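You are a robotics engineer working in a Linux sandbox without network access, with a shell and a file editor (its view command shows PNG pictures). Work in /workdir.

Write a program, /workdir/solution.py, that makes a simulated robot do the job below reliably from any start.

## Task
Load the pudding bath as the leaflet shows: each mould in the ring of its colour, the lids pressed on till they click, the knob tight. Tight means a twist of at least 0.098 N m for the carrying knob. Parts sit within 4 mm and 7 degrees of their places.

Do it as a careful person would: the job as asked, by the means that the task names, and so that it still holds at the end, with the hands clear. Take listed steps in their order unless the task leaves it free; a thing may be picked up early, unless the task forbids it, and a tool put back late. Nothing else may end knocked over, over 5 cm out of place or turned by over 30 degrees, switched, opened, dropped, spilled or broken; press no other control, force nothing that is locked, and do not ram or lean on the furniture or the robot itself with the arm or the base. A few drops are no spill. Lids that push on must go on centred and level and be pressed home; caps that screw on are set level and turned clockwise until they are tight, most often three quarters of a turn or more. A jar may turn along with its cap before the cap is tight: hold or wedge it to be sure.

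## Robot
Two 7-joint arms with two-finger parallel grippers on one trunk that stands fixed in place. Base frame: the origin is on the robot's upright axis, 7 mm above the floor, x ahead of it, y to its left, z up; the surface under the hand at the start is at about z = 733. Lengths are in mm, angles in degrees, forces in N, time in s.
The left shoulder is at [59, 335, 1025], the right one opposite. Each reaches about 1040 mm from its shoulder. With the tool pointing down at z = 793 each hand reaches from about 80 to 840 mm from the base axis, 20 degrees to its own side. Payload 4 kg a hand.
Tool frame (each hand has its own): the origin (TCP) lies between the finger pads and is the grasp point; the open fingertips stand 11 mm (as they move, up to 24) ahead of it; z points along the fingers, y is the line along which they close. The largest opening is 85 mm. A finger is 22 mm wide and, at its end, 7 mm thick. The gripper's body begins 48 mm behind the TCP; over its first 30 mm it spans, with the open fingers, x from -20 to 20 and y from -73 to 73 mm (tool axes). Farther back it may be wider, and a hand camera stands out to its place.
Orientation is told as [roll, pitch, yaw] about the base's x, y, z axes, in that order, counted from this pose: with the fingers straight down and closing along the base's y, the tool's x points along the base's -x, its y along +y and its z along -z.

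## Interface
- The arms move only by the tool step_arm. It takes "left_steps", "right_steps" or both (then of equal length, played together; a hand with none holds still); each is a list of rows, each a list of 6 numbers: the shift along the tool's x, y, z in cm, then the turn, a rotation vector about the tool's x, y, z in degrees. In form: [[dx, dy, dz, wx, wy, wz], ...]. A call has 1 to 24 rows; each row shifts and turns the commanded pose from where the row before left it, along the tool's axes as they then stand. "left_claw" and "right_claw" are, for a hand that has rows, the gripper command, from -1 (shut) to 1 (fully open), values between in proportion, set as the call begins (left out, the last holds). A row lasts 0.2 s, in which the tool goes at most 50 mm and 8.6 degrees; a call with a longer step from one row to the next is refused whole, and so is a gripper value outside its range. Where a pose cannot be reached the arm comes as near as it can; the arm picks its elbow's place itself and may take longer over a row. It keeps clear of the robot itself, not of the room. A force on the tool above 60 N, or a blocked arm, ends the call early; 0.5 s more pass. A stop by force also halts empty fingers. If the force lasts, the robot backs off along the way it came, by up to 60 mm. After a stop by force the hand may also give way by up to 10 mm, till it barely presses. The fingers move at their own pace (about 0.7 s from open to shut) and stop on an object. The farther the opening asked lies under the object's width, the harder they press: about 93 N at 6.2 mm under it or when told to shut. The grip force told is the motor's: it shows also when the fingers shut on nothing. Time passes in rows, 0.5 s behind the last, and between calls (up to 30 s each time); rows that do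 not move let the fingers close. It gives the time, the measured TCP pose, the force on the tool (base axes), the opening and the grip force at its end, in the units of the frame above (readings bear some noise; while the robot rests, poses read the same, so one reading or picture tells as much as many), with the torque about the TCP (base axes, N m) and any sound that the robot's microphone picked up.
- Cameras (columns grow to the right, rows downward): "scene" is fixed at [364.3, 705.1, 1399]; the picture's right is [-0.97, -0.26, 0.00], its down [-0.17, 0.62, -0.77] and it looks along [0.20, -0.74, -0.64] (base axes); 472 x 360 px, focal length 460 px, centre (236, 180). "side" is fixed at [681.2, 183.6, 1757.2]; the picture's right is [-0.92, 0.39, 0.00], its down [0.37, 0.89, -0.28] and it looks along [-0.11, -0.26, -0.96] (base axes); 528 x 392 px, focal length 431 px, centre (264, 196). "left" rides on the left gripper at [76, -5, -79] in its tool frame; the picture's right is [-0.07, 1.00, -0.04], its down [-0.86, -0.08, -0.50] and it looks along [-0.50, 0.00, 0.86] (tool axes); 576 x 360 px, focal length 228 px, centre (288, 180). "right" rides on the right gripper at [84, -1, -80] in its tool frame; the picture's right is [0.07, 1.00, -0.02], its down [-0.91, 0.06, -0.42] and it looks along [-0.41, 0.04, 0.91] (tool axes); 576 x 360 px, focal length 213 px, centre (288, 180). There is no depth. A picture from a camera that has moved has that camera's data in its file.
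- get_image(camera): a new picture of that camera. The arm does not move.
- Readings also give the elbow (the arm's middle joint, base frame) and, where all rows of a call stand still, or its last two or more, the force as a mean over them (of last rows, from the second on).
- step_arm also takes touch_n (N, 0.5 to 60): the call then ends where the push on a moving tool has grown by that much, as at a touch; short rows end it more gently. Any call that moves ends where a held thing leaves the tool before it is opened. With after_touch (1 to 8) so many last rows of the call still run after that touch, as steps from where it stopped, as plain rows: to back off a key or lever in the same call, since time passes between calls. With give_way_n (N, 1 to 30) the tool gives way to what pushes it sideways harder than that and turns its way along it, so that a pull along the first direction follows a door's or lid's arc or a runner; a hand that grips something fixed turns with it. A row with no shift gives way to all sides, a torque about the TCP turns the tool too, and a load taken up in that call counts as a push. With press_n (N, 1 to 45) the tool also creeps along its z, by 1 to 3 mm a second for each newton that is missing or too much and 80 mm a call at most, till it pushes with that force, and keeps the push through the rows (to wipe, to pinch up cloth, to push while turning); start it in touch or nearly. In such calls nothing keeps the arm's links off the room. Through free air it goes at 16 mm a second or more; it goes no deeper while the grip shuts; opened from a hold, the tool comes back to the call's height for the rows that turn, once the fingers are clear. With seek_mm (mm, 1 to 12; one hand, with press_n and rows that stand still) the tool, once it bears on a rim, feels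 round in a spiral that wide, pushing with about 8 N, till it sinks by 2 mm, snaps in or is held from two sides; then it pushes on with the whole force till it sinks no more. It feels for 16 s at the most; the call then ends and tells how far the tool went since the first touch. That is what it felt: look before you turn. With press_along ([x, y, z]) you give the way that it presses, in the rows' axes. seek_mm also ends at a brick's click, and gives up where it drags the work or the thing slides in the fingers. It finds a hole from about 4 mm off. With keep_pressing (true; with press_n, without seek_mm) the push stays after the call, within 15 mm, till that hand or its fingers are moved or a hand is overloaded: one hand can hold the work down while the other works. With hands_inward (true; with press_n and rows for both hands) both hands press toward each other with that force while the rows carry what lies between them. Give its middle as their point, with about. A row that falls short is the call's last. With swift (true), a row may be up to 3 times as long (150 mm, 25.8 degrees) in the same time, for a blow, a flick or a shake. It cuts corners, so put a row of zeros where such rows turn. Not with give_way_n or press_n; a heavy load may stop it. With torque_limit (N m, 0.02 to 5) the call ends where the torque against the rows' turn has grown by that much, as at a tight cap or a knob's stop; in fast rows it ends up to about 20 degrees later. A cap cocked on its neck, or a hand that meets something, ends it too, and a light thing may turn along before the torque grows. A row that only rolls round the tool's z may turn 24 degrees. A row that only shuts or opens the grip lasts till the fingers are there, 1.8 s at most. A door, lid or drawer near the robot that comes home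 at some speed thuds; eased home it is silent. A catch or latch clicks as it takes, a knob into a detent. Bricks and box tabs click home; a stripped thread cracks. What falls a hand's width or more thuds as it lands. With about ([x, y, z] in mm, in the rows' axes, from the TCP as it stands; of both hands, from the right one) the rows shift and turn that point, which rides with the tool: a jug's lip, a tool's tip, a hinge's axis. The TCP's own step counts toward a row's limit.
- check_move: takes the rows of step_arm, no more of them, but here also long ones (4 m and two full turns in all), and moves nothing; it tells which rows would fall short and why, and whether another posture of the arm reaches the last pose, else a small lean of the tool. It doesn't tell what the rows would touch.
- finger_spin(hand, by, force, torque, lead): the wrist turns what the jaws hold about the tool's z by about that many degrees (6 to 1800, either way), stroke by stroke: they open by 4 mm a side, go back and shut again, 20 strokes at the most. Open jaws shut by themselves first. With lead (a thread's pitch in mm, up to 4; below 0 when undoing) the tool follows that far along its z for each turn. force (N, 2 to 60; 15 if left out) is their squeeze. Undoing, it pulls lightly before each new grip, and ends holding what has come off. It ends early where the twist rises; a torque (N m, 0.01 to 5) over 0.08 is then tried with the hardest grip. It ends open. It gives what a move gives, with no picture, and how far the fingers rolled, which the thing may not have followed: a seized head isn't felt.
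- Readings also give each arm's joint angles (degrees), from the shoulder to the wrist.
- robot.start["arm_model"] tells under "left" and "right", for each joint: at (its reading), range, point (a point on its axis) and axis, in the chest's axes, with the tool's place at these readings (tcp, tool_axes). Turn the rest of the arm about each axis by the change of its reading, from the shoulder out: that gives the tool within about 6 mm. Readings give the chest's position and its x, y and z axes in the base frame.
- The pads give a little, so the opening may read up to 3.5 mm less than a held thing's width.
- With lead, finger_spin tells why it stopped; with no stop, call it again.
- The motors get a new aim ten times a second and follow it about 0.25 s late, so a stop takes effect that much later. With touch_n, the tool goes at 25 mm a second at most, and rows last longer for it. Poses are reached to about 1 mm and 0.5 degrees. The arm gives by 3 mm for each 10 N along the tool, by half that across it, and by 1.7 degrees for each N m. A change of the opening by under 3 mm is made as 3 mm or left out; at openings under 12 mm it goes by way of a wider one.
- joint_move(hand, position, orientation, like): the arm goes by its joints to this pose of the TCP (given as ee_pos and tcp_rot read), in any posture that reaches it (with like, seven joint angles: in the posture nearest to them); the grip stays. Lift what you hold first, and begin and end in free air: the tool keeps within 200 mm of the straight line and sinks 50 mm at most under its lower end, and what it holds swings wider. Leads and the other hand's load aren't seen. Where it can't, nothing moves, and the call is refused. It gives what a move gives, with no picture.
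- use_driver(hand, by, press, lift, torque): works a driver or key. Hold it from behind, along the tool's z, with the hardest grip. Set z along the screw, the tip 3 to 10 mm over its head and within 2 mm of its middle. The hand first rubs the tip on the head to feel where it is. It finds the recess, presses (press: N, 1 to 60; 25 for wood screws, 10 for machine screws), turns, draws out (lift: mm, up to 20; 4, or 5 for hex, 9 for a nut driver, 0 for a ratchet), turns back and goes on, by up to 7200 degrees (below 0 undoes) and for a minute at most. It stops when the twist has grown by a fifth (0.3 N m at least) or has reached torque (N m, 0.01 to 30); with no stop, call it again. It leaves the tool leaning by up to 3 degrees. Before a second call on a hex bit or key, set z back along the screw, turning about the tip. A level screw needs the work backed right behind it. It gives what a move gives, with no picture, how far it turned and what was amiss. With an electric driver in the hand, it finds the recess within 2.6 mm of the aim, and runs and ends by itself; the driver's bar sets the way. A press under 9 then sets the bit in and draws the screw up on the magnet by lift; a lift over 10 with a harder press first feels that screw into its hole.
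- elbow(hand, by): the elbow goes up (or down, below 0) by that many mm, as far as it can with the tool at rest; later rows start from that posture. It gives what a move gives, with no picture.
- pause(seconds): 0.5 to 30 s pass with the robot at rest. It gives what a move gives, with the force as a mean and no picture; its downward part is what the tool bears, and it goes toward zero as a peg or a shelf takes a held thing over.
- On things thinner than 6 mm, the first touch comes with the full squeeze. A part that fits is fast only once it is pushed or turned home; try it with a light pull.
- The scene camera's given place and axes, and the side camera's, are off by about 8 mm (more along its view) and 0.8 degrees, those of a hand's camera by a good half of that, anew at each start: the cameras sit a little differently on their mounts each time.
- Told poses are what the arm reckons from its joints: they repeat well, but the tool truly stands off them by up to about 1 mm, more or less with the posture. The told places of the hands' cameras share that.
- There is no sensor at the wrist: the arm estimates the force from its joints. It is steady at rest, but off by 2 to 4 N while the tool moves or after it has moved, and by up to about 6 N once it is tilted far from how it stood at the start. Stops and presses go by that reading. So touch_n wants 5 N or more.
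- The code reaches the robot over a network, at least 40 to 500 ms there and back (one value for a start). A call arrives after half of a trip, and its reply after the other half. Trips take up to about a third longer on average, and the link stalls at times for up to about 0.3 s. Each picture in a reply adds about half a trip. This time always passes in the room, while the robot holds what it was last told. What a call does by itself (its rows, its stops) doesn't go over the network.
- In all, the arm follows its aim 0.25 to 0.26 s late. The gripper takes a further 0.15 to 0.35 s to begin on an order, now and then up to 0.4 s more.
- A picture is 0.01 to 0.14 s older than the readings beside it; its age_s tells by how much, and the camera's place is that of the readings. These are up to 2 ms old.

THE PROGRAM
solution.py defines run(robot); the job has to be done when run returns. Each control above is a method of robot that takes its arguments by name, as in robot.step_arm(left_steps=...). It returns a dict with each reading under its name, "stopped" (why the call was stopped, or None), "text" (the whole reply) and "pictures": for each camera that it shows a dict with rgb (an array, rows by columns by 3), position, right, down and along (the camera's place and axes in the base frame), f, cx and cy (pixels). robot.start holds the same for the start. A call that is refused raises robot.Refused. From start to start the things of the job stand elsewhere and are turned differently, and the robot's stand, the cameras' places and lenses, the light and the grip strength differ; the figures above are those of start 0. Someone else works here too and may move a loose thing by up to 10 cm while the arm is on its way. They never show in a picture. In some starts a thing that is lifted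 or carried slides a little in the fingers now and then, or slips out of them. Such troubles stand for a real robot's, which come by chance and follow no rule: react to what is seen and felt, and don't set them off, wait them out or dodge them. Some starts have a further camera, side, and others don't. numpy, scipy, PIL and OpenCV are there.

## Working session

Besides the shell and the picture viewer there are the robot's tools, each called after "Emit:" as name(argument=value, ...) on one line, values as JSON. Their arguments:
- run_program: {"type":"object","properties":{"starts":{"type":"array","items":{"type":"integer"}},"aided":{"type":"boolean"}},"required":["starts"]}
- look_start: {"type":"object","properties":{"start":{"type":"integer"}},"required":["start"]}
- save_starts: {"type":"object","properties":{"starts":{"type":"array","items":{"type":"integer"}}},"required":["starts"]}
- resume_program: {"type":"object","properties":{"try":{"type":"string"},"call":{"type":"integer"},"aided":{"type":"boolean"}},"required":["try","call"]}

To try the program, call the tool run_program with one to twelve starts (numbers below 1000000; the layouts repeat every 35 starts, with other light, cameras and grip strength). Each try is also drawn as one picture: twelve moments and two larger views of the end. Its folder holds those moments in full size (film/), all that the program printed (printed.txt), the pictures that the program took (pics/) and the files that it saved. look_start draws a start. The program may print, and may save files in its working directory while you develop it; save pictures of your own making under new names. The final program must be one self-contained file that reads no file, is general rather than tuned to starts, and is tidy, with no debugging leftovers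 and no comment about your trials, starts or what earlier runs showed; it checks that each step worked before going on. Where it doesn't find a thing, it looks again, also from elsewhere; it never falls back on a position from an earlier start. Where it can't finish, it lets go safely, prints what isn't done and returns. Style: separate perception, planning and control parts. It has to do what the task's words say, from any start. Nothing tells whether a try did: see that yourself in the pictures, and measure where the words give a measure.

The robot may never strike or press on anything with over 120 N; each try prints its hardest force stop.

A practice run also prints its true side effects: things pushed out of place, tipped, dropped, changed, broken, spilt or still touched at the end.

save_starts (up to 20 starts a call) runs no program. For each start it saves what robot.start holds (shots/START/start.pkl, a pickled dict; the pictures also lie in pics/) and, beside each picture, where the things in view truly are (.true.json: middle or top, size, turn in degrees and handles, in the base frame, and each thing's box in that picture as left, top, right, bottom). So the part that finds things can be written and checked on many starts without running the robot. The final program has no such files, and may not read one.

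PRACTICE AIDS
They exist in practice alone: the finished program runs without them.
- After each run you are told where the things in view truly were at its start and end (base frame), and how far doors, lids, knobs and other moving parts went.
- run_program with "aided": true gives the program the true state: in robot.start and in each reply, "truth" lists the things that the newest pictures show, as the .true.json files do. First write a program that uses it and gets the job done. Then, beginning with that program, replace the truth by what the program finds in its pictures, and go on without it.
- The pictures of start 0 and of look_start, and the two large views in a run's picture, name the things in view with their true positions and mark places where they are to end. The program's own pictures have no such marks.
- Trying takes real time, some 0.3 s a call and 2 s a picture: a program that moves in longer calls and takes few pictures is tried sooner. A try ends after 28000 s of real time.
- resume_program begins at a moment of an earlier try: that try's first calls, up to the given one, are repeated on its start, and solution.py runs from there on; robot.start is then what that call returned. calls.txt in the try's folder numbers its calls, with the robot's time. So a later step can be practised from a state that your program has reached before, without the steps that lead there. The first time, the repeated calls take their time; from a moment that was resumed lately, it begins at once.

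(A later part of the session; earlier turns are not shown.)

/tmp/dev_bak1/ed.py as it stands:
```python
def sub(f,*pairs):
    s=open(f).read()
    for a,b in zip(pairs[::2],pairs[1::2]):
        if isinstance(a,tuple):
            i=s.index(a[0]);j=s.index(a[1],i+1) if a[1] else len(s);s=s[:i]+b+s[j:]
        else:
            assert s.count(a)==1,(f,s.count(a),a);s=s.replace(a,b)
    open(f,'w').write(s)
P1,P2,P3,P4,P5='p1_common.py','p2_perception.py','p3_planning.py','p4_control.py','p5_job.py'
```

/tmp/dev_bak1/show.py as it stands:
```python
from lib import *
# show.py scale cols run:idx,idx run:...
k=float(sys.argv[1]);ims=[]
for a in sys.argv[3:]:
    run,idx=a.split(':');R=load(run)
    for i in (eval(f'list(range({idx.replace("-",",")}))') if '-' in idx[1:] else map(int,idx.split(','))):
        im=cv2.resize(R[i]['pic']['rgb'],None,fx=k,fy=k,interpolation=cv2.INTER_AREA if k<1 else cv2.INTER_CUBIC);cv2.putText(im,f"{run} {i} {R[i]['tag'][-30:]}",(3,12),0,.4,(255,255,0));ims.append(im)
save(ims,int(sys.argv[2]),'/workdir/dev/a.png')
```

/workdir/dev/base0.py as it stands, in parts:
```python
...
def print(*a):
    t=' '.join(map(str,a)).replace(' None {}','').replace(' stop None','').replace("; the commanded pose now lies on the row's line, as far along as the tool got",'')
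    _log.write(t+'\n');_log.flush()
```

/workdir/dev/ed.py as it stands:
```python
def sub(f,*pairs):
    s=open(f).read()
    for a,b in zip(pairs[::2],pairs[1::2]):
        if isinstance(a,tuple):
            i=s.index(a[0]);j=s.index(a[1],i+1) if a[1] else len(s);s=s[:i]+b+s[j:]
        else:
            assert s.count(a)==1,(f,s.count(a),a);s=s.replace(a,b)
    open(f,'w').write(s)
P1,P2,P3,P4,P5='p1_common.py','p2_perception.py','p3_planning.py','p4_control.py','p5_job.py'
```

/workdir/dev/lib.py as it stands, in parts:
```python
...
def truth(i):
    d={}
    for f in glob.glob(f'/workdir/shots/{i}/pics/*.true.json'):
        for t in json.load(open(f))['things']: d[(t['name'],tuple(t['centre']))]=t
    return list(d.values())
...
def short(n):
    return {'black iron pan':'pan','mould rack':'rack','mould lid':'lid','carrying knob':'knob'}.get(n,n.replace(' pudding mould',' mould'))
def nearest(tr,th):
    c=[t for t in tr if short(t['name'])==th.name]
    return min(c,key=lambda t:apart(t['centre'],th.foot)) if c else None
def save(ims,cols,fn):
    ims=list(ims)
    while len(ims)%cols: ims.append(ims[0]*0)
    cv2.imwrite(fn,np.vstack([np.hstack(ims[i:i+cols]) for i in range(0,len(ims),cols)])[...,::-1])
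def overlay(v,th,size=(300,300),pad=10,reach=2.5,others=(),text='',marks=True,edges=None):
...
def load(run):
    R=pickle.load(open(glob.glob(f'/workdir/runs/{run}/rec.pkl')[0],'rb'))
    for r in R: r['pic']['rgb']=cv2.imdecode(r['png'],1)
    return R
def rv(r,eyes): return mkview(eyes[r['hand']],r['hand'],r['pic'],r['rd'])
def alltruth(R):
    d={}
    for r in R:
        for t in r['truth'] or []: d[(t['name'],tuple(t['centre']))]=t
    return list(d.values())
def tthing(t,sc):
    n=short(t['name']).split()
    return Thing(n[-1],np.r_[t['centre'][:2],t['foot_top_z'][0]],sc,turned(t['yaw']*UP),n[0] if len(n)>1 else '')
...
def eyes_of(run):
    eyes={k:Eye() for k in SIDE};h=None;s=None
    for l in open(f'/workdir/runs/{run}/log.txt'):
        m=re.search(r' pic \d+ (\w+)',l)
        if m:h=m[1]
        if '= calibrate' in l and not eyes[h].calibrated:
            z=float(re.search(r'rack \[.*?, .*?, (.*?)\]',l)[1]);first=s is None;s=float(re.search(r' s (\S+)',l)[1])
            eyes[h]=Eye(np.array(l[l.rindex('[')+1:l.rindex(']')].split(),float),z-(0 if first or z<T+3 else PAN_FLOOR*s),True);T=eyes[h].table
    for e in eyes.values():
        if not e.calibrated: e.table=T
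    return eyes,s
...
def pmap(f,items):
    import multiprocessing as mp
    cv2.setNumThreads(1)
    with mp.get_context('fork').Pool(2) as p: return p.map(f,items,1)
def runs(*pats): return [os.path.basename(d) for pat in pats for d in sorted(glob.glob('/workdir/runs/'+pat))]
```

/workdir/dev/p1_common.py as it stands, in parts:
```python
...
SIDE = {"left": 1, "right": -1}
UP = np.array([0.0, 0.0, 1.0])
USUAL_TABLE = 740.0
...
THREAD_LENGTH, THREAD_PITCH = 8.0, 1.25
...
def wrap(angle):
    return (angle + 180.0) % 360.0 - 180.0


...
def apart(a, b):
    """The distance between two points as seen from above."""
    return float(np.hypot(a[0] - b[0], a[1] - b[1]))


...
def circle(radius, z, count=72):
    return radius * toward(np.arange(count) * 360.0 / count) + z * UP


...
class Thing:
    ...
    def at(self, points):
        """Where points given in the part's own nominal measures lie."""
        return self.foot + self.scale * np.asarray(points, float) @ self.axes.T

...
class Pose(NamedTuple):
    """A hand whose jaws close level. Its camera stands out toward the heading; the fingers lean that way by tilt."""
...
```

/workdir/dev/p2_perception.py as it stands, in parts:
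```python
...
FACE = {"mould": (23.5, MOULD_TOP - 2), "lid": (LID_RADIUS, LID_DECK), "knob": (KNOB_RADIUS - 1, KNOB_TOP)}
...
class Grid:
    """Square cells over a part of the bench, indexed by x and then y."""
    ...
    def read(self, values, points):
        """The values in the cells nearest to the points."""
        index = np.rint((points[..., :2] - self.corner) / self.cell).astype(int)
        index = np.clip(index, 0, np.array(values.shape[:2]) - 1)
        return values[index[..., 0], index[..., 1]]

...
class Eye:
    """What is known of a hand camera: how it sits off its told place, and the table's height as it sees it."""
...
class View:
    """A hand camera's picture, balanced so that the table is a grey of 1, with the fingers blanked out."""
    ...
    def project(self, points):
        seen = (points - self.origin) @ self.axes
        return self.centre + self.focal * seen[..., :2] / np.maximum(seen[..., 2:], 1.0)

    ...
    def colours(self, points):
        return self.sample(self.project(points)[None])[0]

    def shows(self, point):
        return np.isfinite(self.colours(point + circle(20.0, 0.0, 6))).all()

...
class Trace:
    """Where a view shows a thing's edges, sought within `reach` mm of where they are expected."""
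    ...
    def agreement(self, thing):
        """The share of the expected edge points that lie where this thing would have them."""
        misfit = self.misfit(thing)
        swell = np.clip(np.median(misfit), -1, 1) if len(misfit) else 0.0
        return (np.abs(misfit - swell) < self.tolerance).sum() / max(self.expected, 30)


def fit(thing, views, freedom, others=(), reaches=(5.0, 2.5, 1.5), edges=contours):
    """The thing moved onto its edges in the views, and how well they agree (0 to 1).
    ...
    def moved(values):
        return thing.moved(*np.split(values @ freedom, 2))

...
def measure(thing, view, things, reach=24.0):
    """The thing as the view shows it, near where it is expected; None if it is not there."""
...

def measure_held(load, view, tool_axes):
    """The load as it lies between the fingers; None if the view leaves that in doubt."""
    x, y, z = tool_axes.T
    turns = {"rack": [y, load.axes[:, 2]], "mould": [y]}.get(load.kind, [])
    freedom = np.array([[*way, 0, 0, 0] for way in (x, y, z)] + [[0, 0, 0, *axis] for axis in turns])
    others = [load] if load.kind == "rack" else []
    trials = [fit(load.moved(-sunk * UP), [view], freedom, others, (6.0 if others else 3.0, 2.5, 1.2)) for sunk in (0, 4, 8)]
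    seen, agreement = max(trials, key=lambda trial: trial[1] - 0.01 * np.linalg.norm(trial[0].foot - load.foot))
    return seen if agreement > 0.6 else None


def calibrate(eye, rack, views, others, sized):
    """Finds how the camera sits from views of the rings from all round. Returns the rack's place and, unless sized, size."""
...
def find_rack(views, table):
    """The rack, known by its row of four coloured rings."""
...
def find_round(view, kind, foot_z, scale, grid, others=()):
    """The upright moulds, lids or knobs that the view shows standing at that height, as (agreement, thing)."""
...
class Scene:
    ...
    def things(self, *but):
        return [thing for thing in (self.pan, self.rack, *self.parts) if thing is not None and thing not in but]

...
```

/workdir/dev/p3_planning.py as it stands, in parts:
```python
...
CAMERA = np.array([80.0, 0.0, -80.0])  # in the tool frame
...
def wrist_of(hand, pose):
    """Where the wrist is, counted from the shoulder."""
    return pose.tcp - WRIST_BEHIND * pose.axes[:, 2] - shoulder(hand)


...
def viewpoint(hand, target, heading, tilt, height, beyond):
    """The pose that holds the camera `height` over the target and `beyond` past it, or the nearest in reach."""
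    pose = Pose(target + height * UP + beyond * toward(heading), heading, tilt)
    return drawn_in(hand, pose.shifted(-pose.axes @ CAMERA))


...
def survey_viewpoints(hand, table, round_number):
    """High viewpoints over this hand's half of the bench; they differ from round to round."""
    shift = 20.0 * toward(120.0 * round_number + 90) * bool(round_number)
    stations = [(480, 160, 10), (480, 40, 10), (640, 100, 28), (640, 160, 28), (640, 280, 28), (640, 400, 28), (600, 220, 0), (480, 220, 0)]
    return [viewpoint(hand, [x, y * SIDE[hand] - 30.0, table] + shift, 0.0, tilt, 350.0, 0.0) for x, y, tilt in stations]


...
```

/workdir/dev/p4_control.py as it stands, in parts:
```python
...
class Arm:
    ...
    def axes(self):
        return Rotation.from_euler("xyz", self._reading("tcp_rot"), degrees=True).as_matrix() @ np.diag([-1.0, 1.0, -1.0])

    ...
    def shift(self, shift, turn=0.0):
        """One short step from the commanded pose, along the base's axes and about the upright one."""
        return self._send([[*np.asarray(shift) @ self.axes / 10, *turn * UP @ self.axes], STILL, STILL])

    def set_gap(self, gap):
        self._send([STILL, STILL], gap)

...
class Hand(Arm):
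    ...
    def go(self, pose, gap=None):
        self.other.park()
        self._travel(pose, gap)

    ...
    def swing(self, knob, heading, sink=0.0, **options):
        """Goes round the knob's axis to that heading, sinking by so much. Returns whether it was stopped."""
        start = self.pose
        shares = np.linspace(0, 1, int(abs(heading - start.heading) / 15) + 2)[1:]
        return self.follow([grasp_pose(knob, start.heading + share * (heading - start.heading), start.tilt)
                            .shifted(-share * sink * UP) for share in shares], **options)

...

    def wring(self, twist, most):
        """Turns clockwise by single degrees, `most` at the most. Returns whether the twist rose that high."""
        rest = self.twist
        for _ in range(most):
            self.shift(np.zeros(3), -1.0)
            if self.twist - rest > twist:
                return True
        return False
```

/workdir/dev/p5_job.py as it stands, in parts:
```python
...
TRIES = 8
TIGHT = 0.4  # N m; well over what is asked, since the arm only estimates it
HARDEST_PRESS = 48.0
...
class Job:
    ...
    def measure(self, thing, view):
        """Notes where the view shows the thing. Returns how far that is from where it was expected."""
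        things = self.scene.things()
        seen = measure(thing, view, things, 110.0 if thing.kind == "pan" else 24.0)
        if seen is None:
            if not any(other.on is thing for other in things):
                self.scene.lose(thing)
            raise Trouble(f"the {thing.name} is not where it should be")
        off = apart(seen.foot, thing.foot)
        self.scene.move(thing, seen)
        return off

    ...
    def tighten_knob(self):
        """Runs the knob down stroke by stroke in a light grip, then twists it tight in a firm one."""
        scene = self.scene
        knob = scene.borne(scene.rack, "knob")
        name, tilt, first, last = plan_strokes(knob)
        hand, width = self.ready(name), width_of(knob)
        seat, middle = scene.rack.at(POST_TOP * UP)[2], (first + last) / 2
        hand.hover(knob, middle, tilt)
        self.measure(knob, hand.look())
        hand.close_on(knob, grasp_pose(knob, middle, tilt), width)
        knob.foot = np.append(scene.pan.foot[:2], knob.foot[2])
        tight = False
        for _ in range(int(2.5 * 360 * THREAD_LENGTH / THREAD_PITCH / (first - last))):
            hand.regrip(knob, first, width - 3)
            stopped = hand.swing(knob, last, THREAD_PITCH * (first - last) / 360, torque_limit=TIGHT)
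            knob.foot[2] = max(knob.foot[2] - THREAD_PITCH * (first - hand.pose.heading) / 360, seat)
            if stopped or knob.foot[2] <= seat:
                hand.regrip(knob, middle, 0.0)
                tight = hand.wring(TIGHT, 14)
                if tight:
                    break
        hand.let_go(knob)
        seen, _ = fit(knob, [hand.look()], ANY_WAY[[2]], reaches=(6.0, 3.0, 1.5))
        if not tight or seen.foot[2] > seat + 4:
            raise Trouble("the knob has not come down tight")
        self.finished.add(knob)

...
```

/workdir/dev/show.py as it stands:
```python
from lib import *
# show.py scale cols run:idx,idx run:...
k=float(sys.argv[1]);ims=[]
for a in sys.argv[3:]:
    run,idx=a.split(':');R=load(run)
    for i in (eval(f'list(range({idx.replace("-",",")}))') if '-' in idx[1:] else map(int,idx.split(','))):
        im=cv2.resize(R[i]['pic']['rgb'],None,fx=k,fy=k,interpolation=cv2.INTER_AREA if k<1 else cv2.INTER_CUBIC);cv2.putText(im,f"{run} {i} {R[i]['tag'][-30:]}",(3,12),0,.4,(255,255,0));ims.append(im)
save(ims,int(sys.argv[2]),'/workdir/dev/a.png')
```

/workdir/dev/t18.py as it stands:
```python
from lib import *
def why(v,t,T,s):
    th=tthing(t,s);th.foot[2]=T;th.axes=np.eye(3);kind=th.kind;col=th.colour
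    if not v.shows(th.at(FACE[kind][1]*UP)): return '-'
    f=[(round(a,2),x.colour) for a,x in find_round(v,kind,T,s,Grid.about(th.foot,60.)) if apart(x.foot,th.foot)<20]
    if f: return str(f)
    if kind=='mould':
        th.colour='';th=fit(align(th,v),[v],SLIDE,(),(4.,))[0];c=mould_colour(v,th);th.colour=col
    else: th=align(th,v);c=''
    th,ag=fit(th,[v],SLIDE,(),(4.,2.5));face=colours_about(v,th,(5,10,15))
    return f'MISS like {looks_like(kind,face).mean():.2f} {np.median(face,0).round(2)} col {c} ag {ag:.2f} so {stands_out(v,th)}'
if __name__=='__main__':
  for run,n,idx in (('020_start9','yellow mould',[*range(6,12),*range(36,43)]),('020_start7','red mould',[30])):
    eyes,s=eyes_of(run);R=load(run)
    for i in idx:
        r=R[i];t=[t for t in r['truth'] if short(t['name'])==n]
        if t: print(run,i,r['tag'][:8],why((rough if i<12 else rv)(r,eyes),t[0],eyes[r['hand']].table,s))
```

Emit:
resume_program(try="021_start49", call=492, aided=true)

```text
start 49: the program ran to its end; ended at 996 s after 82 calls; force stops 0; side effects: none; picture: runs/023_start49/film.png
truly, at the start (base frame, mm): black iron pan middle [727.0, 64.0, 766.0], turned -85.0 degrees; mould rack middle [835.0, 43.0, 795.0], turned -87.0 degrees; red pudding mould middle [605.0, -51.0, 771.0], turned -79.0 degrees; yellow pudding mould middle [841.0, 251.0, 771.0], turned 138.0 degrees; green pudding mould middle [631.0, 17.0, 771.0], turned -97.0 degrees; blue pudding mould middle [588.0, 100.0, 771.0], turned 120.0 degrees; mould lid middle [559.0, 219.0, 759.0], turned 148.0 degrees; mould lid middle [736.0, 350.0, 759.0], turned -36.0 degrees; mould lid middle [514.0, -78.0, 759.0], turned -11.0 degrees; mould lid middle [612.0, -191.0, 759.0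], turned -45.0 degrees; carrying knob middle [756.0, -202.0, 760.0], turned -147.0 degrees; lime pick middle [620.0, -285.0, 779.0], turned -96.0 degrees; tasting spoon middle [617.0, -335.0, 791.0], turned -96.0 degrees; lime pick middle [677.0, -291.0, 779.0], turned -96.0 degrees; tasting spoon middle [670.0, -341.0, 791.0], turned -96.0 degrees; spoon caddy middle [673.0, -313.0, 755.0], turned -96.0 degrees
truly, at the end (base frame, mm): black iron pan middle [727.0, 64.0, 766.0], turned -85.0 degrees; mould rack middle [728.0, 64.0, 801.0], turned -85.0 degrees; red pudding mould middle [720.0, 184.0, 784.0], turned -27.0 degrees; yellow pudding mould middle [725.0, 115.0, 784.0], turned 106.0 degrees; green pudding mould middle [733.0, 14.0, 784.0], turned -125.0 degrees; blue pudding mould middle [737.0, -55.0, 784.0], turned 133.0 degrees; mould lid middle [720.0, 184.0, 817.0], turned 148.0 degrees; mould lid middle [725.0, 115.0, 817.0], turned -66.0 degrees; mould lid middle [733.0, 14.0, 817.0], turned -15.0 degrees; mould lid middle [737.0, -55.0, 817.0], turned 2.0 degrees; carrying knob middle [728.0, 64.0, 857.0], turned 53.0 degrees; orange pudding pot middle [555.0, -465.0, 772.0], turned -107.0 degrees; pink pudding pot middle [538.0, -548.0, 772.0], turned -45.0 degrees; tasting spoon middle [617.0, -335.0, 791.0], turned -96.0 degrees; lime pick middle [620.0, -285.0, 779.0], turned -96.0 degrees; tasting spoon middle [670.0, -341.0, 791.0], turned -96.0 degrees
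10.0 120 1 0.25
10.0 120 1 0.2
10.0 120 0.15 0.25
10.0 120 0.15 0.2 54s
10.0 120 0.15 0.15 6s 51s
The pudding bath is loaded.
calls 82 pics 18 cpu 8
```

```bash
cd /workdir/dev && python - <<'E'
from ed import *
sub(P4,('    def wring(',None),'''    def wring(self, twist, most):
        """Turns clockwise by single degrees, `most` at the most, and lets go.

        Returns whether the torque both rose by that twist and fell by it again.
        """
        felt = [self.twist] * 3
        while np.mean(felt[-3:]) < felt[0] + twist and len(felt) < most + 3:
            self.shift(np.zeros(3), -1.0)
            felt.append(self.twist)
        self.set_gap(self.gap + 10)
        return np.mean(felt[-3:]) >= felt[0] + twist and felt[-1] >= self.twist + twist


''')
sub(P5,"TIGHT = 0.4  # N m; well over what is asked, since the arm only estimates it","TIGHT = 0.23  # N m; well over what is asked, since the arm only estimates it, but too little to turn the pan",
'''            stopped = hand.swing(knob, last, THREAD_PITCH * (first - last) / 360, torque_limit=TIGHT)
''','''            pace = 0.7 if knob.foot[2] > seat + 3 * THREAD_PITCH else 0.15
            stopped = hand.swing(knob, last, THREAD_PITCH * (first - last) / 360, pace=pace, torque_limit=TIGHT)
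''','''        things = self.scene.things()
        seen = measure(thing, view, things, 110.0 if thing.kind == "pan" else 24.0)
''','''        things = self.scene.things()
        seen = (measure_pan if thing.kind == "pan" else measure)(thing, view, things)
''')
sub(P2,'''def measure_held(''','''def measure_pan(pan, view, things):
    """The pan, which may have been pushed aside or turned; None if it is not there."""
    others = [thing for thing in things if thing is not pan]
    trials = (measure(pan.moved(0.0, turn * UP), view, others, 24.0 if turn else 110.0) for turn in (0, -8, 8, -16, 16, -24))
    return next(filter(None, trials), None)


def measure_held(''')
E
cat > t23.py <<'E'
from lib import *
def one(run):
    R=load(run);eyes={k:Eye() for k in SIDE};vs=[rv(r,eyes) for r in R[:23]];tr=alltruth(R[:23]);_,s=eyes_of(run)
    rack=find_rack(vs[:16],USUAL_TABLE);t=nearest(tr,rack)
    o=f"{run} guess {(rack.foot-[*t['centre'][:2],t['foot_top_z'][0]]).round()} {wrap(rack.yaw-t['yaw']):.1f} s {rack.scale:.3f}/{s:.3f} "
    o+=str([round(fit(rack,[v],np.eye(6)[[0,1,2,5]],[rack],(14.,9.,5.,2.5))[1],2) for v in vs[16:]])
    try:
        f=calibrate(vs[16].eye,rack,vs[16:],[rack],False);o+=' '+str([round(Trace(v,f,2.,[f]).agreement(f),2).item() for v in vs[16:]])
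    except Trouble: o+=' FAIL'
    return o
print('\n'.join(pmap(one,runs(*sys.argv[1:]))))
E
python t23.py '021*'
```

```text
021_start43 guess [-1. -2. -2.] -0.2 s 0.943/0.926 [1.0, 1.0, 0.99, 1.0, 1.0, 1.0, 1.0] [1.0, 1.0, 1.0, 1.0, 1.0, 1.0, 1.0]
021_start44 guess [-0.  4. 10.] -0.3 s 0.995/1.040 [0.99, 1.0, 1.0, 1.0, 1.0, 1.0, 1.0] [1.0, 1.0, 1.0, 1.0, 1.0, 1.0, 1.0]
021_start45 guess [-7.  4.  6.] -0.1 s 0.998/0.994 [0.99, 1.0, 1.0, 1.0, 1.0, 1.0, 1.0] [1.0, 1.0, 1.0, 1.0, 1.0, 1.0, 1.0]
021_start46 guess [-0.  5.  6.] 0.4 s 0.936/0.982 [0.98, 1.0, 1.0, 1.0, 1.0, 1.0, 1.0] [1.0, 1.0, 1.0, 1.0, 1.0, 1.0, 1.0]
021_start47 guess [-4.  0.  2.] 0.1 s 0.940/0.943 [1.0, 1.0, 1.0, 1.0, 1.0, 1.0, 1.0] [1.0, 1.0, 1.0, 0.97, 1.0, 1.0, 1.0]
021_start48 guess [-1.  3.  6.] 0.4 s 0.998/1.010 [0.97, 1.0, 0.98, 0.05, 0.23, 0.06, 0.11] FAIL
021_start49 guess [12. -7. -6.] -0.1 s 1.054/1.013 [1.0, 1.0, 0.96, 0.09, 0.99, 0.19, 0.35] FAIL
021_start50 guess [-6. -8.  1.] -0.7 s 1.027/1.019 [1.0, 0.98, 1.0, 1.0, 1.0, 1.0, 1.0] [1.0, 1.0, 1.0, 1.0, 1.0, 1.0, 1.0]
021_start51 guess [-3.  0.  5.] -0.2 s 0.906/0.932 [1.0, 0.95, 0.86, 0.89, 0.98, 0.93, 1.0] [1.0, 0.95, 0.84, 0.9, 0.98, 0.86, 1.0]
021_start52 guess [-1. -2.  0.] -0.6 s 0.912/0.926 [0.19, 0.09, 0.12, 0.11, 0.09, 0.13, 0.07] FAIL
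021_start53 guess [-7.  1. -2.] 0.0 s 0.967/0.969 [0.98, 1.0, 1.0, 0.98, 1.0, 0.99, 0.99] [1.0, 1.0, 1.0, 0.97, 1.0, 1.0, 0.99]
021_start54 guess [ 2. -1.  6.] 0.3 s 1.025/1.039 [0.99, 1.0, 1.0, 1.0, 1.0, 1.0, 1.0] [1.0, 1.0, 1.0, 1.0, 1.0, 1.0, 1.0]
```

```bash
cd /workdir/dev && python - <<'E'
from lib import *
for run in ('021_start48','021_start49','021_start52'):
    R=load(run)
    print(run,[(i,t['centre'][:2],t['yaw']) for i,r in enumerate(R[:26]) if i in (0,8,15,16,17,18,19,20,22,25) for t in r['truth'] if t['name']=='mould rack'])
E
python show.py 0.5 4 021_start48:18,19,20,21 021_start49:18,19,20,21 021_start52:16,17,19,21
```

```text
021_start48 [(0, [697.0, -20.0], 84.0), (8, [697.0, -20.0], 84.0), (15, [697.0, -20.0], 84.0), (16, [697.0, -20.0], 84.0), (17, [697.0, -20.0], 84.0), (18, [697.0, -20.0], 84.0), (19, [681.0, -46.0], 84.0), (20, [681.0, -46.0], 84.0), (22, [681.0, -46.0], 84.0), (25, [681.0, -46.0], 84.0)]
021_start49 [(0, [835.0, 43.0], -87.0), (8, [835.0, 43.0], -87.0), (15, [835.0, 43.0], -87.0), (16, [835.0, 43.0], -87.0), (17, [835.0, 43.0], -87.0), (18, [835.0, 43.0], -87.0), (19, [845.0, 14.0], -87.0), (20, [845.0, 14.0], -87.0), (22, [845.0, 14.0], -87.0), (25, [845.0, 14.0], -87.0)]
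021_start52 [(0, [770.0, 35.0], 93.0), (8, [770.0, 35.0], 93.0), (15, [770.0, 35.0], 93.0), (16, [793.0, 116.0], 93.0), (17, [797.0, 129.0], 93.0), (18, [797.0, 129.0], 93.0), (19, [797.0, 129.0], 93.0), (20, [797.0, 129.0], 93.0), (22, [797.0, 129.0], 93.0), (25, [797.0, 129.0], 93.0)]
```

View /workdir/dev/a.png

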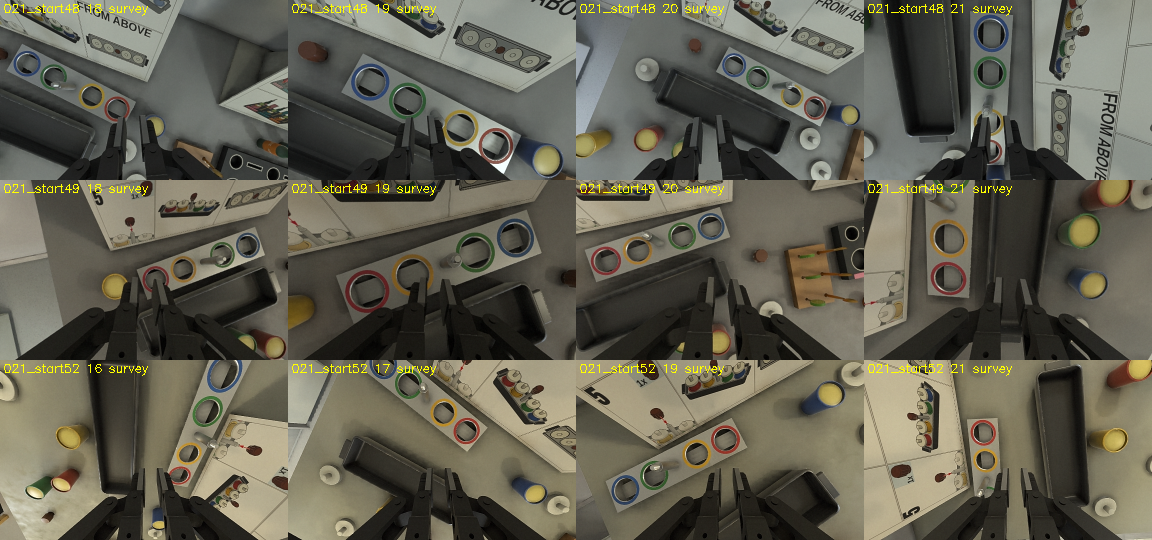

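```bash
cd /workdir/dev && cat > t24.py <<'E'
from t18 import *
# per part: hits in the first survey / views that show it
def one(run):
    eyes,s=eyes_of(run);R=load(run);first=R[16]['hand'];T=eyes[first].table
    ey={k:Eye(eyes[k].offset if k==first else np.zeros(6),T,False) for k in SIDE};vs=[rv(r,ey) for r in R[:16]]
    F=[(v,th) for v in vs for k in FACE for a,th in find_round(v,k,T,s,Grid())];o=[];ims=[]
    for t in alltruth(R[:16]):
        if short(t['name']).split()[-1] not in FACE: continue
        p=tthing(t,s);n=[v for v,th in F if th.name==p.name and apart(th.foot,p.foot)<20];sh=[v for v in vs if v.shows(p.at(FACE[p.kind][1]*UP))]
        F=[(v,th) for v,th in F if not(th.name==p.name and apart(th.foot,p.foot)<20)]
        if len(n)<4:
            o.append(f"{p.name} {p.foot[:2]} {len(n)}/{len(sh)}")
            if '-v' in sys.argv: o+=['\n     '+why(v,t,T,s) for v in sh if v not in n]
            ims+=[overlay(v,p,(110,110),14,text=f'{run[9:]}.{vs.index(v)}',marks=False) for v in sh if v not in n]
    return f"{run} {' | '.join(o)} FALSE {[(th.name,*th.foot[:2].round().tolist()) for v,th in F]}",ims
r=pmap(one,runs(*[a for a in sys.argv[1:] if a!='-v']))
print('\n'.join(x[0] for x in r));save(sum((x[1] for x in r),[])[:48],12,'a.png')
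E
python t24.py '021*'
```

```text
021_start43  FALSE [('knob', 536.0, -24.0), ('knob', 782.0, -605.0)]
021_start44  FALSE []
021_start45  FALSE []
021_start46  FALSE []
021_start47  FALSE [('knob', 541.0, -505.0), ('knob', 659.0, -409.0)]
021_start48  FALSE [('knob', 921.0, 195.0), ('knob', 921.0, 169.0), ('knob', 918.0, 118.0)]
021_start49 yellow mould [841. 251.] 0/0 FALSE []
021_start50  FALSE []
021_start51  FALSE [('knob', 875.0, 181.0), ('knob', 473.0, -120.0)]
021_start52 knob [ 434. -303.] 3/5 FALSE [('knob', 847.0, 136.0), ('knob', 649.0, -428.0)]
021_start53  FALSE [('knob', 579.0, -527.0)]
021_start54  FALSE []
```

View /workdir/dev/a.png

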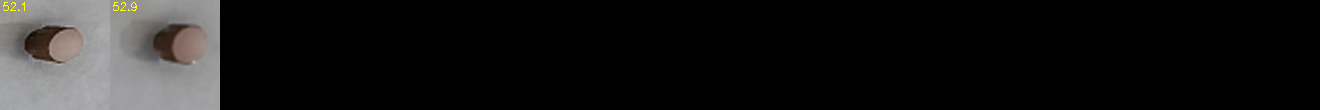

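```bash
cd /workdir/dev && python show.py 0.5 4 021_start49:2,3,4,5,6,10,11,12; python - <<'E'
from lib import *
for run in runs('021*'):
    R=pickle.load(open(f'/workdir/runs/{run}/rec.pkl','rb'));o=[]
    for i in (4,12):
        p=R[i]['pic'];a=np.degrees(np.arctan2(p['along'][0],-p['along'][2]));h=np.degrees(np.arctan(180/p['f']))
        o.append(f"f {p['f']:.0f} pitch {a-28:.0f} top {a+h:.0f} x {p['position'][0]:.0f} z {p['position'][2]:.0f} farx {p['position'][0]+(p['position'][2]-790)*np.tan(np.radians(a+h)):.0f}")
    print(run,*o,sep=' | ')
P=np.array([t['centre'] for i in range(20) for t in truth(i) if short(t['name']).split()[-1] in FACE]);print(sorted(P[P[:,0]>800][:,:2].tolist()))
E
cat t21.py
```

```text
021_start43 | f 240 pitch -29 top 36 x 642 z 1094 farx 864 | f 231 pitch -21 top 45 x 644 z 1090 farx 942
021_start44 | f 241 pitch -24 top 41 x 644 z 1089 farx 901 | f 224 pitch -23 top 44 x 643 z 1089 farx 932
021_start45 | f 236 pitch -24 top 42 x 645 z 1090 farx 913 | f 249 pitch -21 top 43 x 639 z 1089 farx 917
021_start46 | f 230 pitch -25 top 41 x 641 z 1088 farx 901 | f 244 pitch -28 top 37 x 640 z 1090 farx 863
021_start47 | f 220 pitch -29 top 38 x 639 z 1090 farx 876 | f 203 pitch -23 top 47 x 643 z 1089 farx 963
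021_start48 | f 210 pitch -23 top 45 x 644 z 1090 farx 945 | f 246 pitch -26 top 38 x 643 z 1095 farx 878
021_start49 | f 256 pitch -27 top 36 x 637 z 1090 farx 858 | f 231 pitch -23 top 43 x 642 z 1087 farx 918
021_start50 | f 238 pitch -25 top 40 x 638 z 1087 farx 891 | f 207 pitch -28 top 41 x 642 z 1094 farx 910
021_start51 | f 205 pitch -26 top 43 x 646 z 1091 farx 927 | f 240 pitch -22 top 43 x 643 z 1094 farx 926
021_start52 | f 207 pitch -23 top 46 x 640 z 1088 farx 943 | f 221 pitch -22 top 46 x 639 z 1089 farx 943
021_start53 | f 206 pitch -24 top 46 x 638 z 1090 farx 943 | f 216 pitch -24 top 43 x 637 z 1091 farx 921
021_start54 | f 244 pitch -26 top 38 x 644 z 1094 farx 884 | f 221 pitch -25 top 42 x 637 z 1093 farx 913
[[805.0, -373.0], [806.0, -259.0], [814.0, -317.0], [820.0, -290.0], [821.0, -378.0], [831.0, -242.0], [832.0, -437.0], [840.0, -399.0], [841.0, 251.0], [855.0, -357.0], [859.0, -116.0]]
from lib import *
g=Grid(((330,-440),(866,381)),20.)
def cov(st):
    x,y,hd,t=st;out=[]
    for rnd in range(3):
        n=0
        for h in SIDE:
            shift=20*toward(120.*rnd+90)*bool(rnd)
            p=viewpoint(h,[x,y*SIDE[h]-30,740]+shift,hd*SIDE[h],t,350.,0.)
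            if np.hypot(*wrist_of(h,p)[:2])<315: return None
            o=p.tcp+p.axes@CAMERA;al=p.axes@[-.47,0,.883];dn=p.axes@[-.883,0,-.47]
            v=View.__new__(View);v.eye=Eye();v.focal=230;v.centre=np.array([288,180.]);v.told_origin=o;v.told_axes=np.array([p.axes[:,1],dn,al]).T;v.rgb=RGB
            pts=g.points[:,:,None]+circle(22,770,6)
            n=n+(np.isfinite(v.colours(pts.reshape(-1,3))).all(1).reshape(pts.shape[:3]).all(2)&(np.linalg.norm((g.points-o)[...,:2],axis=-1)<o[2]-770)).astype(int)
        out.append(n)
    return np.array(out)
p=Pose(np.array([500,0,1000.]),0,0);RGB=View(Eye(),dict(f=230,cx=288,cy=180,position=p.tcp+p.axes@CAMERA,right=p.axes[:,1],down=p.axes@[-.883,0,-.47],along=p.axes@[-.47,0,.883],rgb=np.full((360,576,3),100)),p.tcp,p.axes,14.).rgb
C={st:c for st in itertools.product(range(400,781,40),range(40,401,60),(0,),(0,10,20,28)) if (c:=cov(st)) is not None}
K=list(C);pen=np.array([30,10,2,.4]+[0]*20)
rng=np.random.default_rng(0)
for N in (6,8):
    best=None
    for rep in range(6):
        S=[K[i] for i in rng.integers(len(K),size=N)]
        for it in range(3*N):
            rest=sum(C[s] for j,s in enumerate(S) if j!=it%N);S[it%N]=min((k for k in K if all(apart(k,s)>50 for j,s in enumerate(S) if j!=it%N)),key=lambda k:pen[rest+C[k]].sum())
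        n=sum(C[s] for s in S)
        if best is None or pen[n].sum()<best[0]: best=pen[n].sum(),sorted(S),n
    print(N,best[1],np.bincount(best[2].ravel())[:6])
print('\n'.join(''.join(map(str,np.minimum(r,9))) for r in best[2][0][::2]))
```

View /workdir/dev/a.png

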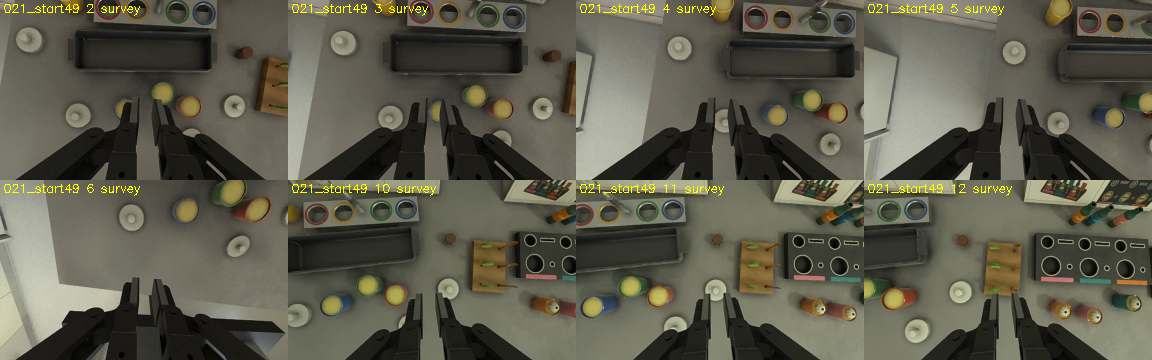

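```bash
cd /workdir/dev && cat > t21.py <<'E'
from lib import *
g=Grid(((330,-460),(896,391)),20.)
CAMS=[(256,29),(256,21),(205,25)]
def cam(p,f,pitch):
    s,c=np.sin(np.radians(pitch)),np.cos(np.radians(pitch))
    return dict(f=f,cx=288,cy=180,position=p.tcp+p.axes@CAMERA,right=p.axes[:,1],down=p.axes@[-c,0,-s],along=p.axes@[-s,0,c])
p=Pose(np.array([500,0,1000.]),0,0);RGB=[View(Eye(),dict(cam(p,*c),rgb=np.full((360,576,3),100)),p.tcp,p.axes,14.).rgb for c in CAMS]
def cov(st):
    x,y,t=st;out=[]
    for c,rgb in zip(CAMS,RGB):
        n=0
        for h in SIDE:
            p=viewpoint(h,np.array([x,y*SIDE[h]-30,740.]),0.,t,350.,0.)
            if np.hypot(*wrist_of(h,p)[:2])<335: return None
            k=cam(p,*c);o=k['position']
            v=View.__new__(View);v.eye=Eye();v.focal=c[0];v.centre=np.array([288,180.]);v.told_origin=o;v.told_axes=np.array([k['right'],k['down'],k['along']]).T;v.rgb=rgb
            pts=g.points[:,:,None]+np.r_[circle(26,790,4),circle(30,745,4)]
            n=n+(np.isfinite(v.colours(pts.reshape(-1,3))).all(1).reshape(pts.shape[:3]).all(2)&(np.linalg.norm((g.points-o)[...,:2],axis=-1)<o[2]-770)).astype(int)
        out.append(n)
    return np.array(out)
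C={st:c for st in itertools.product(range(400,721,20),range(40,401,60),(0,10,20,28)) if (c:=cov(st)) is not None}
K=list(C);pen=np.array([30,10,2,.4]+[0]*20)
rng=np.random.default_rng(0)
for N in (8,):
    best=None
    for rep in range(10):
        S=[K[i] for i in rng.integers(len(K),size=N)]
        for it in range(3*N):
            rest=sum(C[s] for j,s in enumerate(S) if j!=it%N);S[it%N]=min((k for k in K if all(apart(k,s)>50 for j,s in enumerate(S) if j!=it%N)),key=lambda k:pen[rest+C[k]].sum())
        n=sum(C[s] for s in S)
        if best is None or pen[n].sum()<best[0]: best=pen[n].sum(),sorted(S),n
    print(N,best[1],np.bincount(best[2].ravel())[:6])
print('\n'.join(''.join(map(str,np.minimum(r,9))) for r in best[2].min(0)[::2]))
E
python t21.py
```

```text
8 [(420, 40, 20), (480, 160, 10), (480, 220, 0), (540, 160, 20), (600, 100, 28), (660, 160, 28), (720, 160, 28), (720, 280, 28)] [   0    2  301 1168  999  349]
2222233333333332333444444333233333333332222
2222333344433334445554455544433334443333222
3333333334444456667776677766654444433333333
3333344444444446666888888766644444444443333
2232233334434344566666666665443434433332232
2233334443445556777666666777655544344433332
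2333222222233224444434434444422332222222333
2233333332223325444567765444533332233333333
3344433333323335688888888886533333333334444
3344333333224456667788887766664422333333443
3344433333334456677778887776664433333334443
3334444444444557777778887777765444444444433
3333333333333334555556655555433333333333333
2222222222222223333334433333322222222222222
2222222222222222333333333333222222222222222
```

```bash
cd /workdir/dev && python - <<'E'
from ed import *
sub(P3,"[(480, 160, 10), (480, 40, 10), (640, 100, 28), (640, 160, 28), (640, 280, 28), (640, 400, 28), (600, 220, 0), (480, 220, 0)]",
"[(480, 160, 10), (420, 40, 20), (540, 160, 20), (600, 100, 28),\n                (660, 160, 28), (720, 160, 28), (720, 280, 28), (480, 220, 0)]")
E
for f in $(grep -l "rack slipped" ../runs/01[4-8]*/log.txt ../runs/02*/log.txt); do echo $f; grep -B3 "rack slipped" $f | cut -c1-190; done; python - <<'E'
from lib import *
for run in runs('017*','018*','019*','020*'):
    R=pickle.load(open(f'/workdir/runs/{run}/rec.pkl','rb'));last=None;o=[]
    for i,r in enumerate(R):
        for t in r['truth'] or []:
            if t['name']=='mould rack':
                k=(*t['centre'],t['yaw'],t['tilt'])
                if last is None or np.abs(np.subtract(k,last)).max()>6: o.append((i,k));last=k
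    if len(o)>2 or any(k[-1]>2 for _,k in o) or 'rack slipped' in open(f'/workdir/runs/{run}/log.txt').read(): print(run,o)
E
```

```text
../runs/014_start2/log.txt
>> seat_rack/seat:pan
>> seat_rack/seat:pan/set_down:rack
   #44 t82 l x11 [710.3, 137.7, 861.8] h-55.5 t10.0 F [1.0, -1.1, -0.3] Mz -0.02 gap 6.40 0.20  ['stopped in row 5 (left hand): the held thing left the tool; the commanded pose is now the me
!! TROUBLE set_down the rack slipped out of the fingers
--
           ~~~~~~~~~~^^^^^^^^^^^^^^^^^^^^^^^^^^^^^^^^
  File "solution.py", line 1046, in _send
    raise Trouble(f"the {load.name} slipped out of the fingers")
<run_path>.Trouble: the rack slipped out of the fingers
../runs/017_start5/log.txt
>> seat_rack/seat:pan
>> seat_rack/seat:pan/set_down:rack
   #44 t86 l x9 [705.6, 37.4, 861.6] h-52.2 t24.3 F [0.9, 0.3, 0.8] Mz -0.15 gap 0.00 60.40  ['stopped in row 7 (left hand): the held thing left the tool; the commanded pose is now the measu
!! TROUBLE set_down the rack slipped out of the fingers
../runs/018_start2/log.txt
   #51 t88 l x2 [751.7, 147.5, 812.6] h-54.9 t9.8 F [0.0, -0.7, 1.2] Mz 0.11 gap 14.80 32.00  
>> seat_rack/set_down:rack
   #52 t90 l x11 [620.4, 115.0, 866.2] h-55.8 t10.0 F [0.5, -0.4, -0.8] Mz 0.01 gap 0.00 24.70  ['stopped in row 9 (left hand): the held thing left the tool; the commanded pose is now the me
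!! TROUBLE set_down the rack slipped out of the fingers
../runs/020_start4/log.txt
   #52 t105 r x7 [713.9, -78.0, 868.5] h41.7 t14.8 F [1.6, -0.2, -4.4] Mz 0.00 gap 15.90 86.50  
!! DROP rack
   #53 t107 r x2 [714.1, -77.9, 868.8] h41.7 t14.9 F [1.5, 2.6, -0.8] Mz -0.31 gap 30.00 0.00  
!! TROUBLE seat_rack the rack slipped out of the fingers
017_start0 [(0, (752.0, -40.0, 778.0, 95.0, 0)), (17, (628.0, 9.0, 835.0, 101.0, 0)), (18, (627.0, 9.0, 784.0, 101.0, 0))]
017_start1 [(0, (769.0, -223.0, 780.0, -97.0, 0)), (17, (649.0, -140.0, 837.0, -88.0, 0)), (18, (651.0, -139.0, 786.0, -88.0, 0))]
017_start2 [(0, (752.0, 146.0, 792.0, -84.0, 0)), (17, (594.0, 107.0, 849.0, -85.0, 0)), (18, (594.0, 106.0, 798.0, -85.0, 0))]
017_start3 [(0, (838.0, -49.0, 801.0, -79.0, 0)), (17, (698.0, 1.0, 861.0, -90.0, 0)), (18, (698.0, 2.0, 807.0, -90.0, 0))]
017_start4 [(0, (774.0, -56.0, 797.0, -90.0, 0)), (17, (670.0, -93.0, 850.0, -93.0, 0)), (20, (562.0, 46.0, 826.0, -3.0, 9)), (21, (552.0, 36.0, 821.0, -1.0, 10)), (62, (547.0, 14.0, 824.0, -1.0, 18)), (63, (529.0, 31.0, 819.0, -2.0, 9))]
017_start5 [(0, (789.0, 8.0, 784.0, -99.0, 0)), (17, (769.0, 13.0, 784.0, -98.0, 0))]
017_start6 [(0, (757.0, 21.0, 786.0, -85.0, 0)), (17, (640.0, 23.0, 842.0, -81.0, 0)), (18, (640.0, 24.0, 792.0, -80.0, 0))]
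017_start7 [(0, (813.0, 30.0, 796.0, -90.0, 0)), (17, (676.0, 47.0, 856.0, -99.0, 0)), (18, (676.0, 48.0, 802.0, -99.0, 0))]
018_start0 [(0, (752.0, -40.0, 778.0, 95.0, 0)), (21, (627.0, 9.0, 834.0, 101.0, 0)), (22, (628.0, 10.0, 784.0, 101.0, 0)), (30, (626.0, 10.0, 834.0, -78.0, 0)), (31, (626.0, 11.0, 784.0, -79.0, 0))]
018_start14 [(0, (835.0, 43.0, 795.0, -87.0, 0)), (21, (727.0, 64.0, 854.0, -86.0, 0)), (22, (727.0, 64.0, 801.0, -85.0, 0))]
018_start2 [(0, (752.0, 146.0, 792.0, -84.0, 0)), (21, (680.0, 128.0, 792.0, -85.0, 0)), (35, (594.0, 108.0, 849.0, -85.0, 0)), (36, (594.0, 108.0, 798.0, -85.0, 0))]
018_start4 [(0, (774.0, -56.0, 797.0, -90.0, 0)), (21, (669.0, -91.0, 856.0, -91.0, 1)), (22, (671.0, -92.0, 803.0, -91.0, 0))]
018_start5 [(0, (789.0, 8.0, 784.0, -99.0, 0)), (28, (682.0, 41.0, 839.0, -97.0, 0)), (29, (683.0, 42.0, 790.0, -97.0, 0))]
018_start9 [(0, (732.0, 10.0, 781.0, 92.0, 0)), (28, (621.0, -51.0, 842.0, -83.0, 0)), (29, (621.0, -51.0, 787.0, -83.0, 0))]
019_start1 [(0, (769.0, -223.0, 780.0, -97.0, 0)), (21, (761.0, -219.0, 780.0, -96.0, 0)), (35, (649.0, -140.0, 836.0, -88.0, 0)), (36, (650.0, -139.0, 786.0, -88.0, 0))]
019_start14 [(0, (835.0, 43.0, 795.0, -87.0, 0)), (21, (727.0, 64.0, 854.0, -85.0, 0)), (22, (726.0, 64.0, 801.0, -85.0, 0))]
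019_start3 [(0, (838.0, -49.0, 801.0, -79.0, 0)), (21, (697.0, 3.0, 863.0, -90.0, 0)), (22, (698.0, 2.0, 807.0, -90.0, 0))]
019_start6 [(0, (757.0, 21.0, 786.0, -85.0, 0)), (21, (639.0, 24.0, 842.0, -80.0, 0)), (22, (639.0, 24.0, 792.0, -80.0, 0))]
019_start9 [(0, (732.0, 10.0, 781.0, 92.0, 0)), (28, (621.0, -50.0, 841.0, -83.0, 0)), (29, (621.0, -50.0, 787.0, -83.0, 0))]
020_start14 [(0, (835.0, 43.0, 795.0, -87.0, 0)), (21, (727.0, 64.0, 855.0, -85.0, 1)), (22, (727.0, 64.0, 801.0, -85.0, 0))]
020_start4 [(0, (774.0, -56.0, 797.0, -90.0, 0)), (21, (715.0, -77.0, 837.0, -90.0, 0)), (33, (820.0, -74.0, 778.0, -90.0, 103))]
020_start7 [(0, (813.0, 30.0, 796.0, -90.0, 0)), (21, (677.0, 48.0, 855.0, -99.0, 0)), (22, (677.0, 49.0, 802.0, -99.0, 0))]
020_start9 [(0, (732.0, 10.0, 781.0, 92.0, 0)), (28, (622.0, -50.0, 835.0, -82.0, 0)), (29, (621.0, -50.0, 787.0, -84.0, 0))]
```

```bash
cd /workdir/dev && python - <<'E'
from lib import *
run='020_start4';R=load(run);eyes,s=eyes_of(run);ims=[]
for i in (14,19,23,29,34,35,36,40,41,42):
    r=R[i];v=rv(r,eyes);t=[t for t in r['truth'] if t['name']=='mould rack']
    if not t: continue
    c=v.project(np.array(t[0]['centre']));Z=1.6
    im=cv2.warpAffine(r['pic']['rgb'],np.array([[Z,0,300-c[0]*Z],[0,Z,90-c[1]*Z]]),(600,180),flags=cv2.INTER_CUBIC);cv2.putText(im,str(i),(3,12),0,.4,(255,255,0));ims.append(im)
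print(t);save(ims,2,'a.png')
E
```

```text
[{'name': 'mould rack', 'centre': [820.0, -74.0, 778.0], 'size': [306.0, 73.0, 98.0], 'yaw': -90.0, 'tilt': 103, 'foot_top_z': [732.0, 824.0]}]
```

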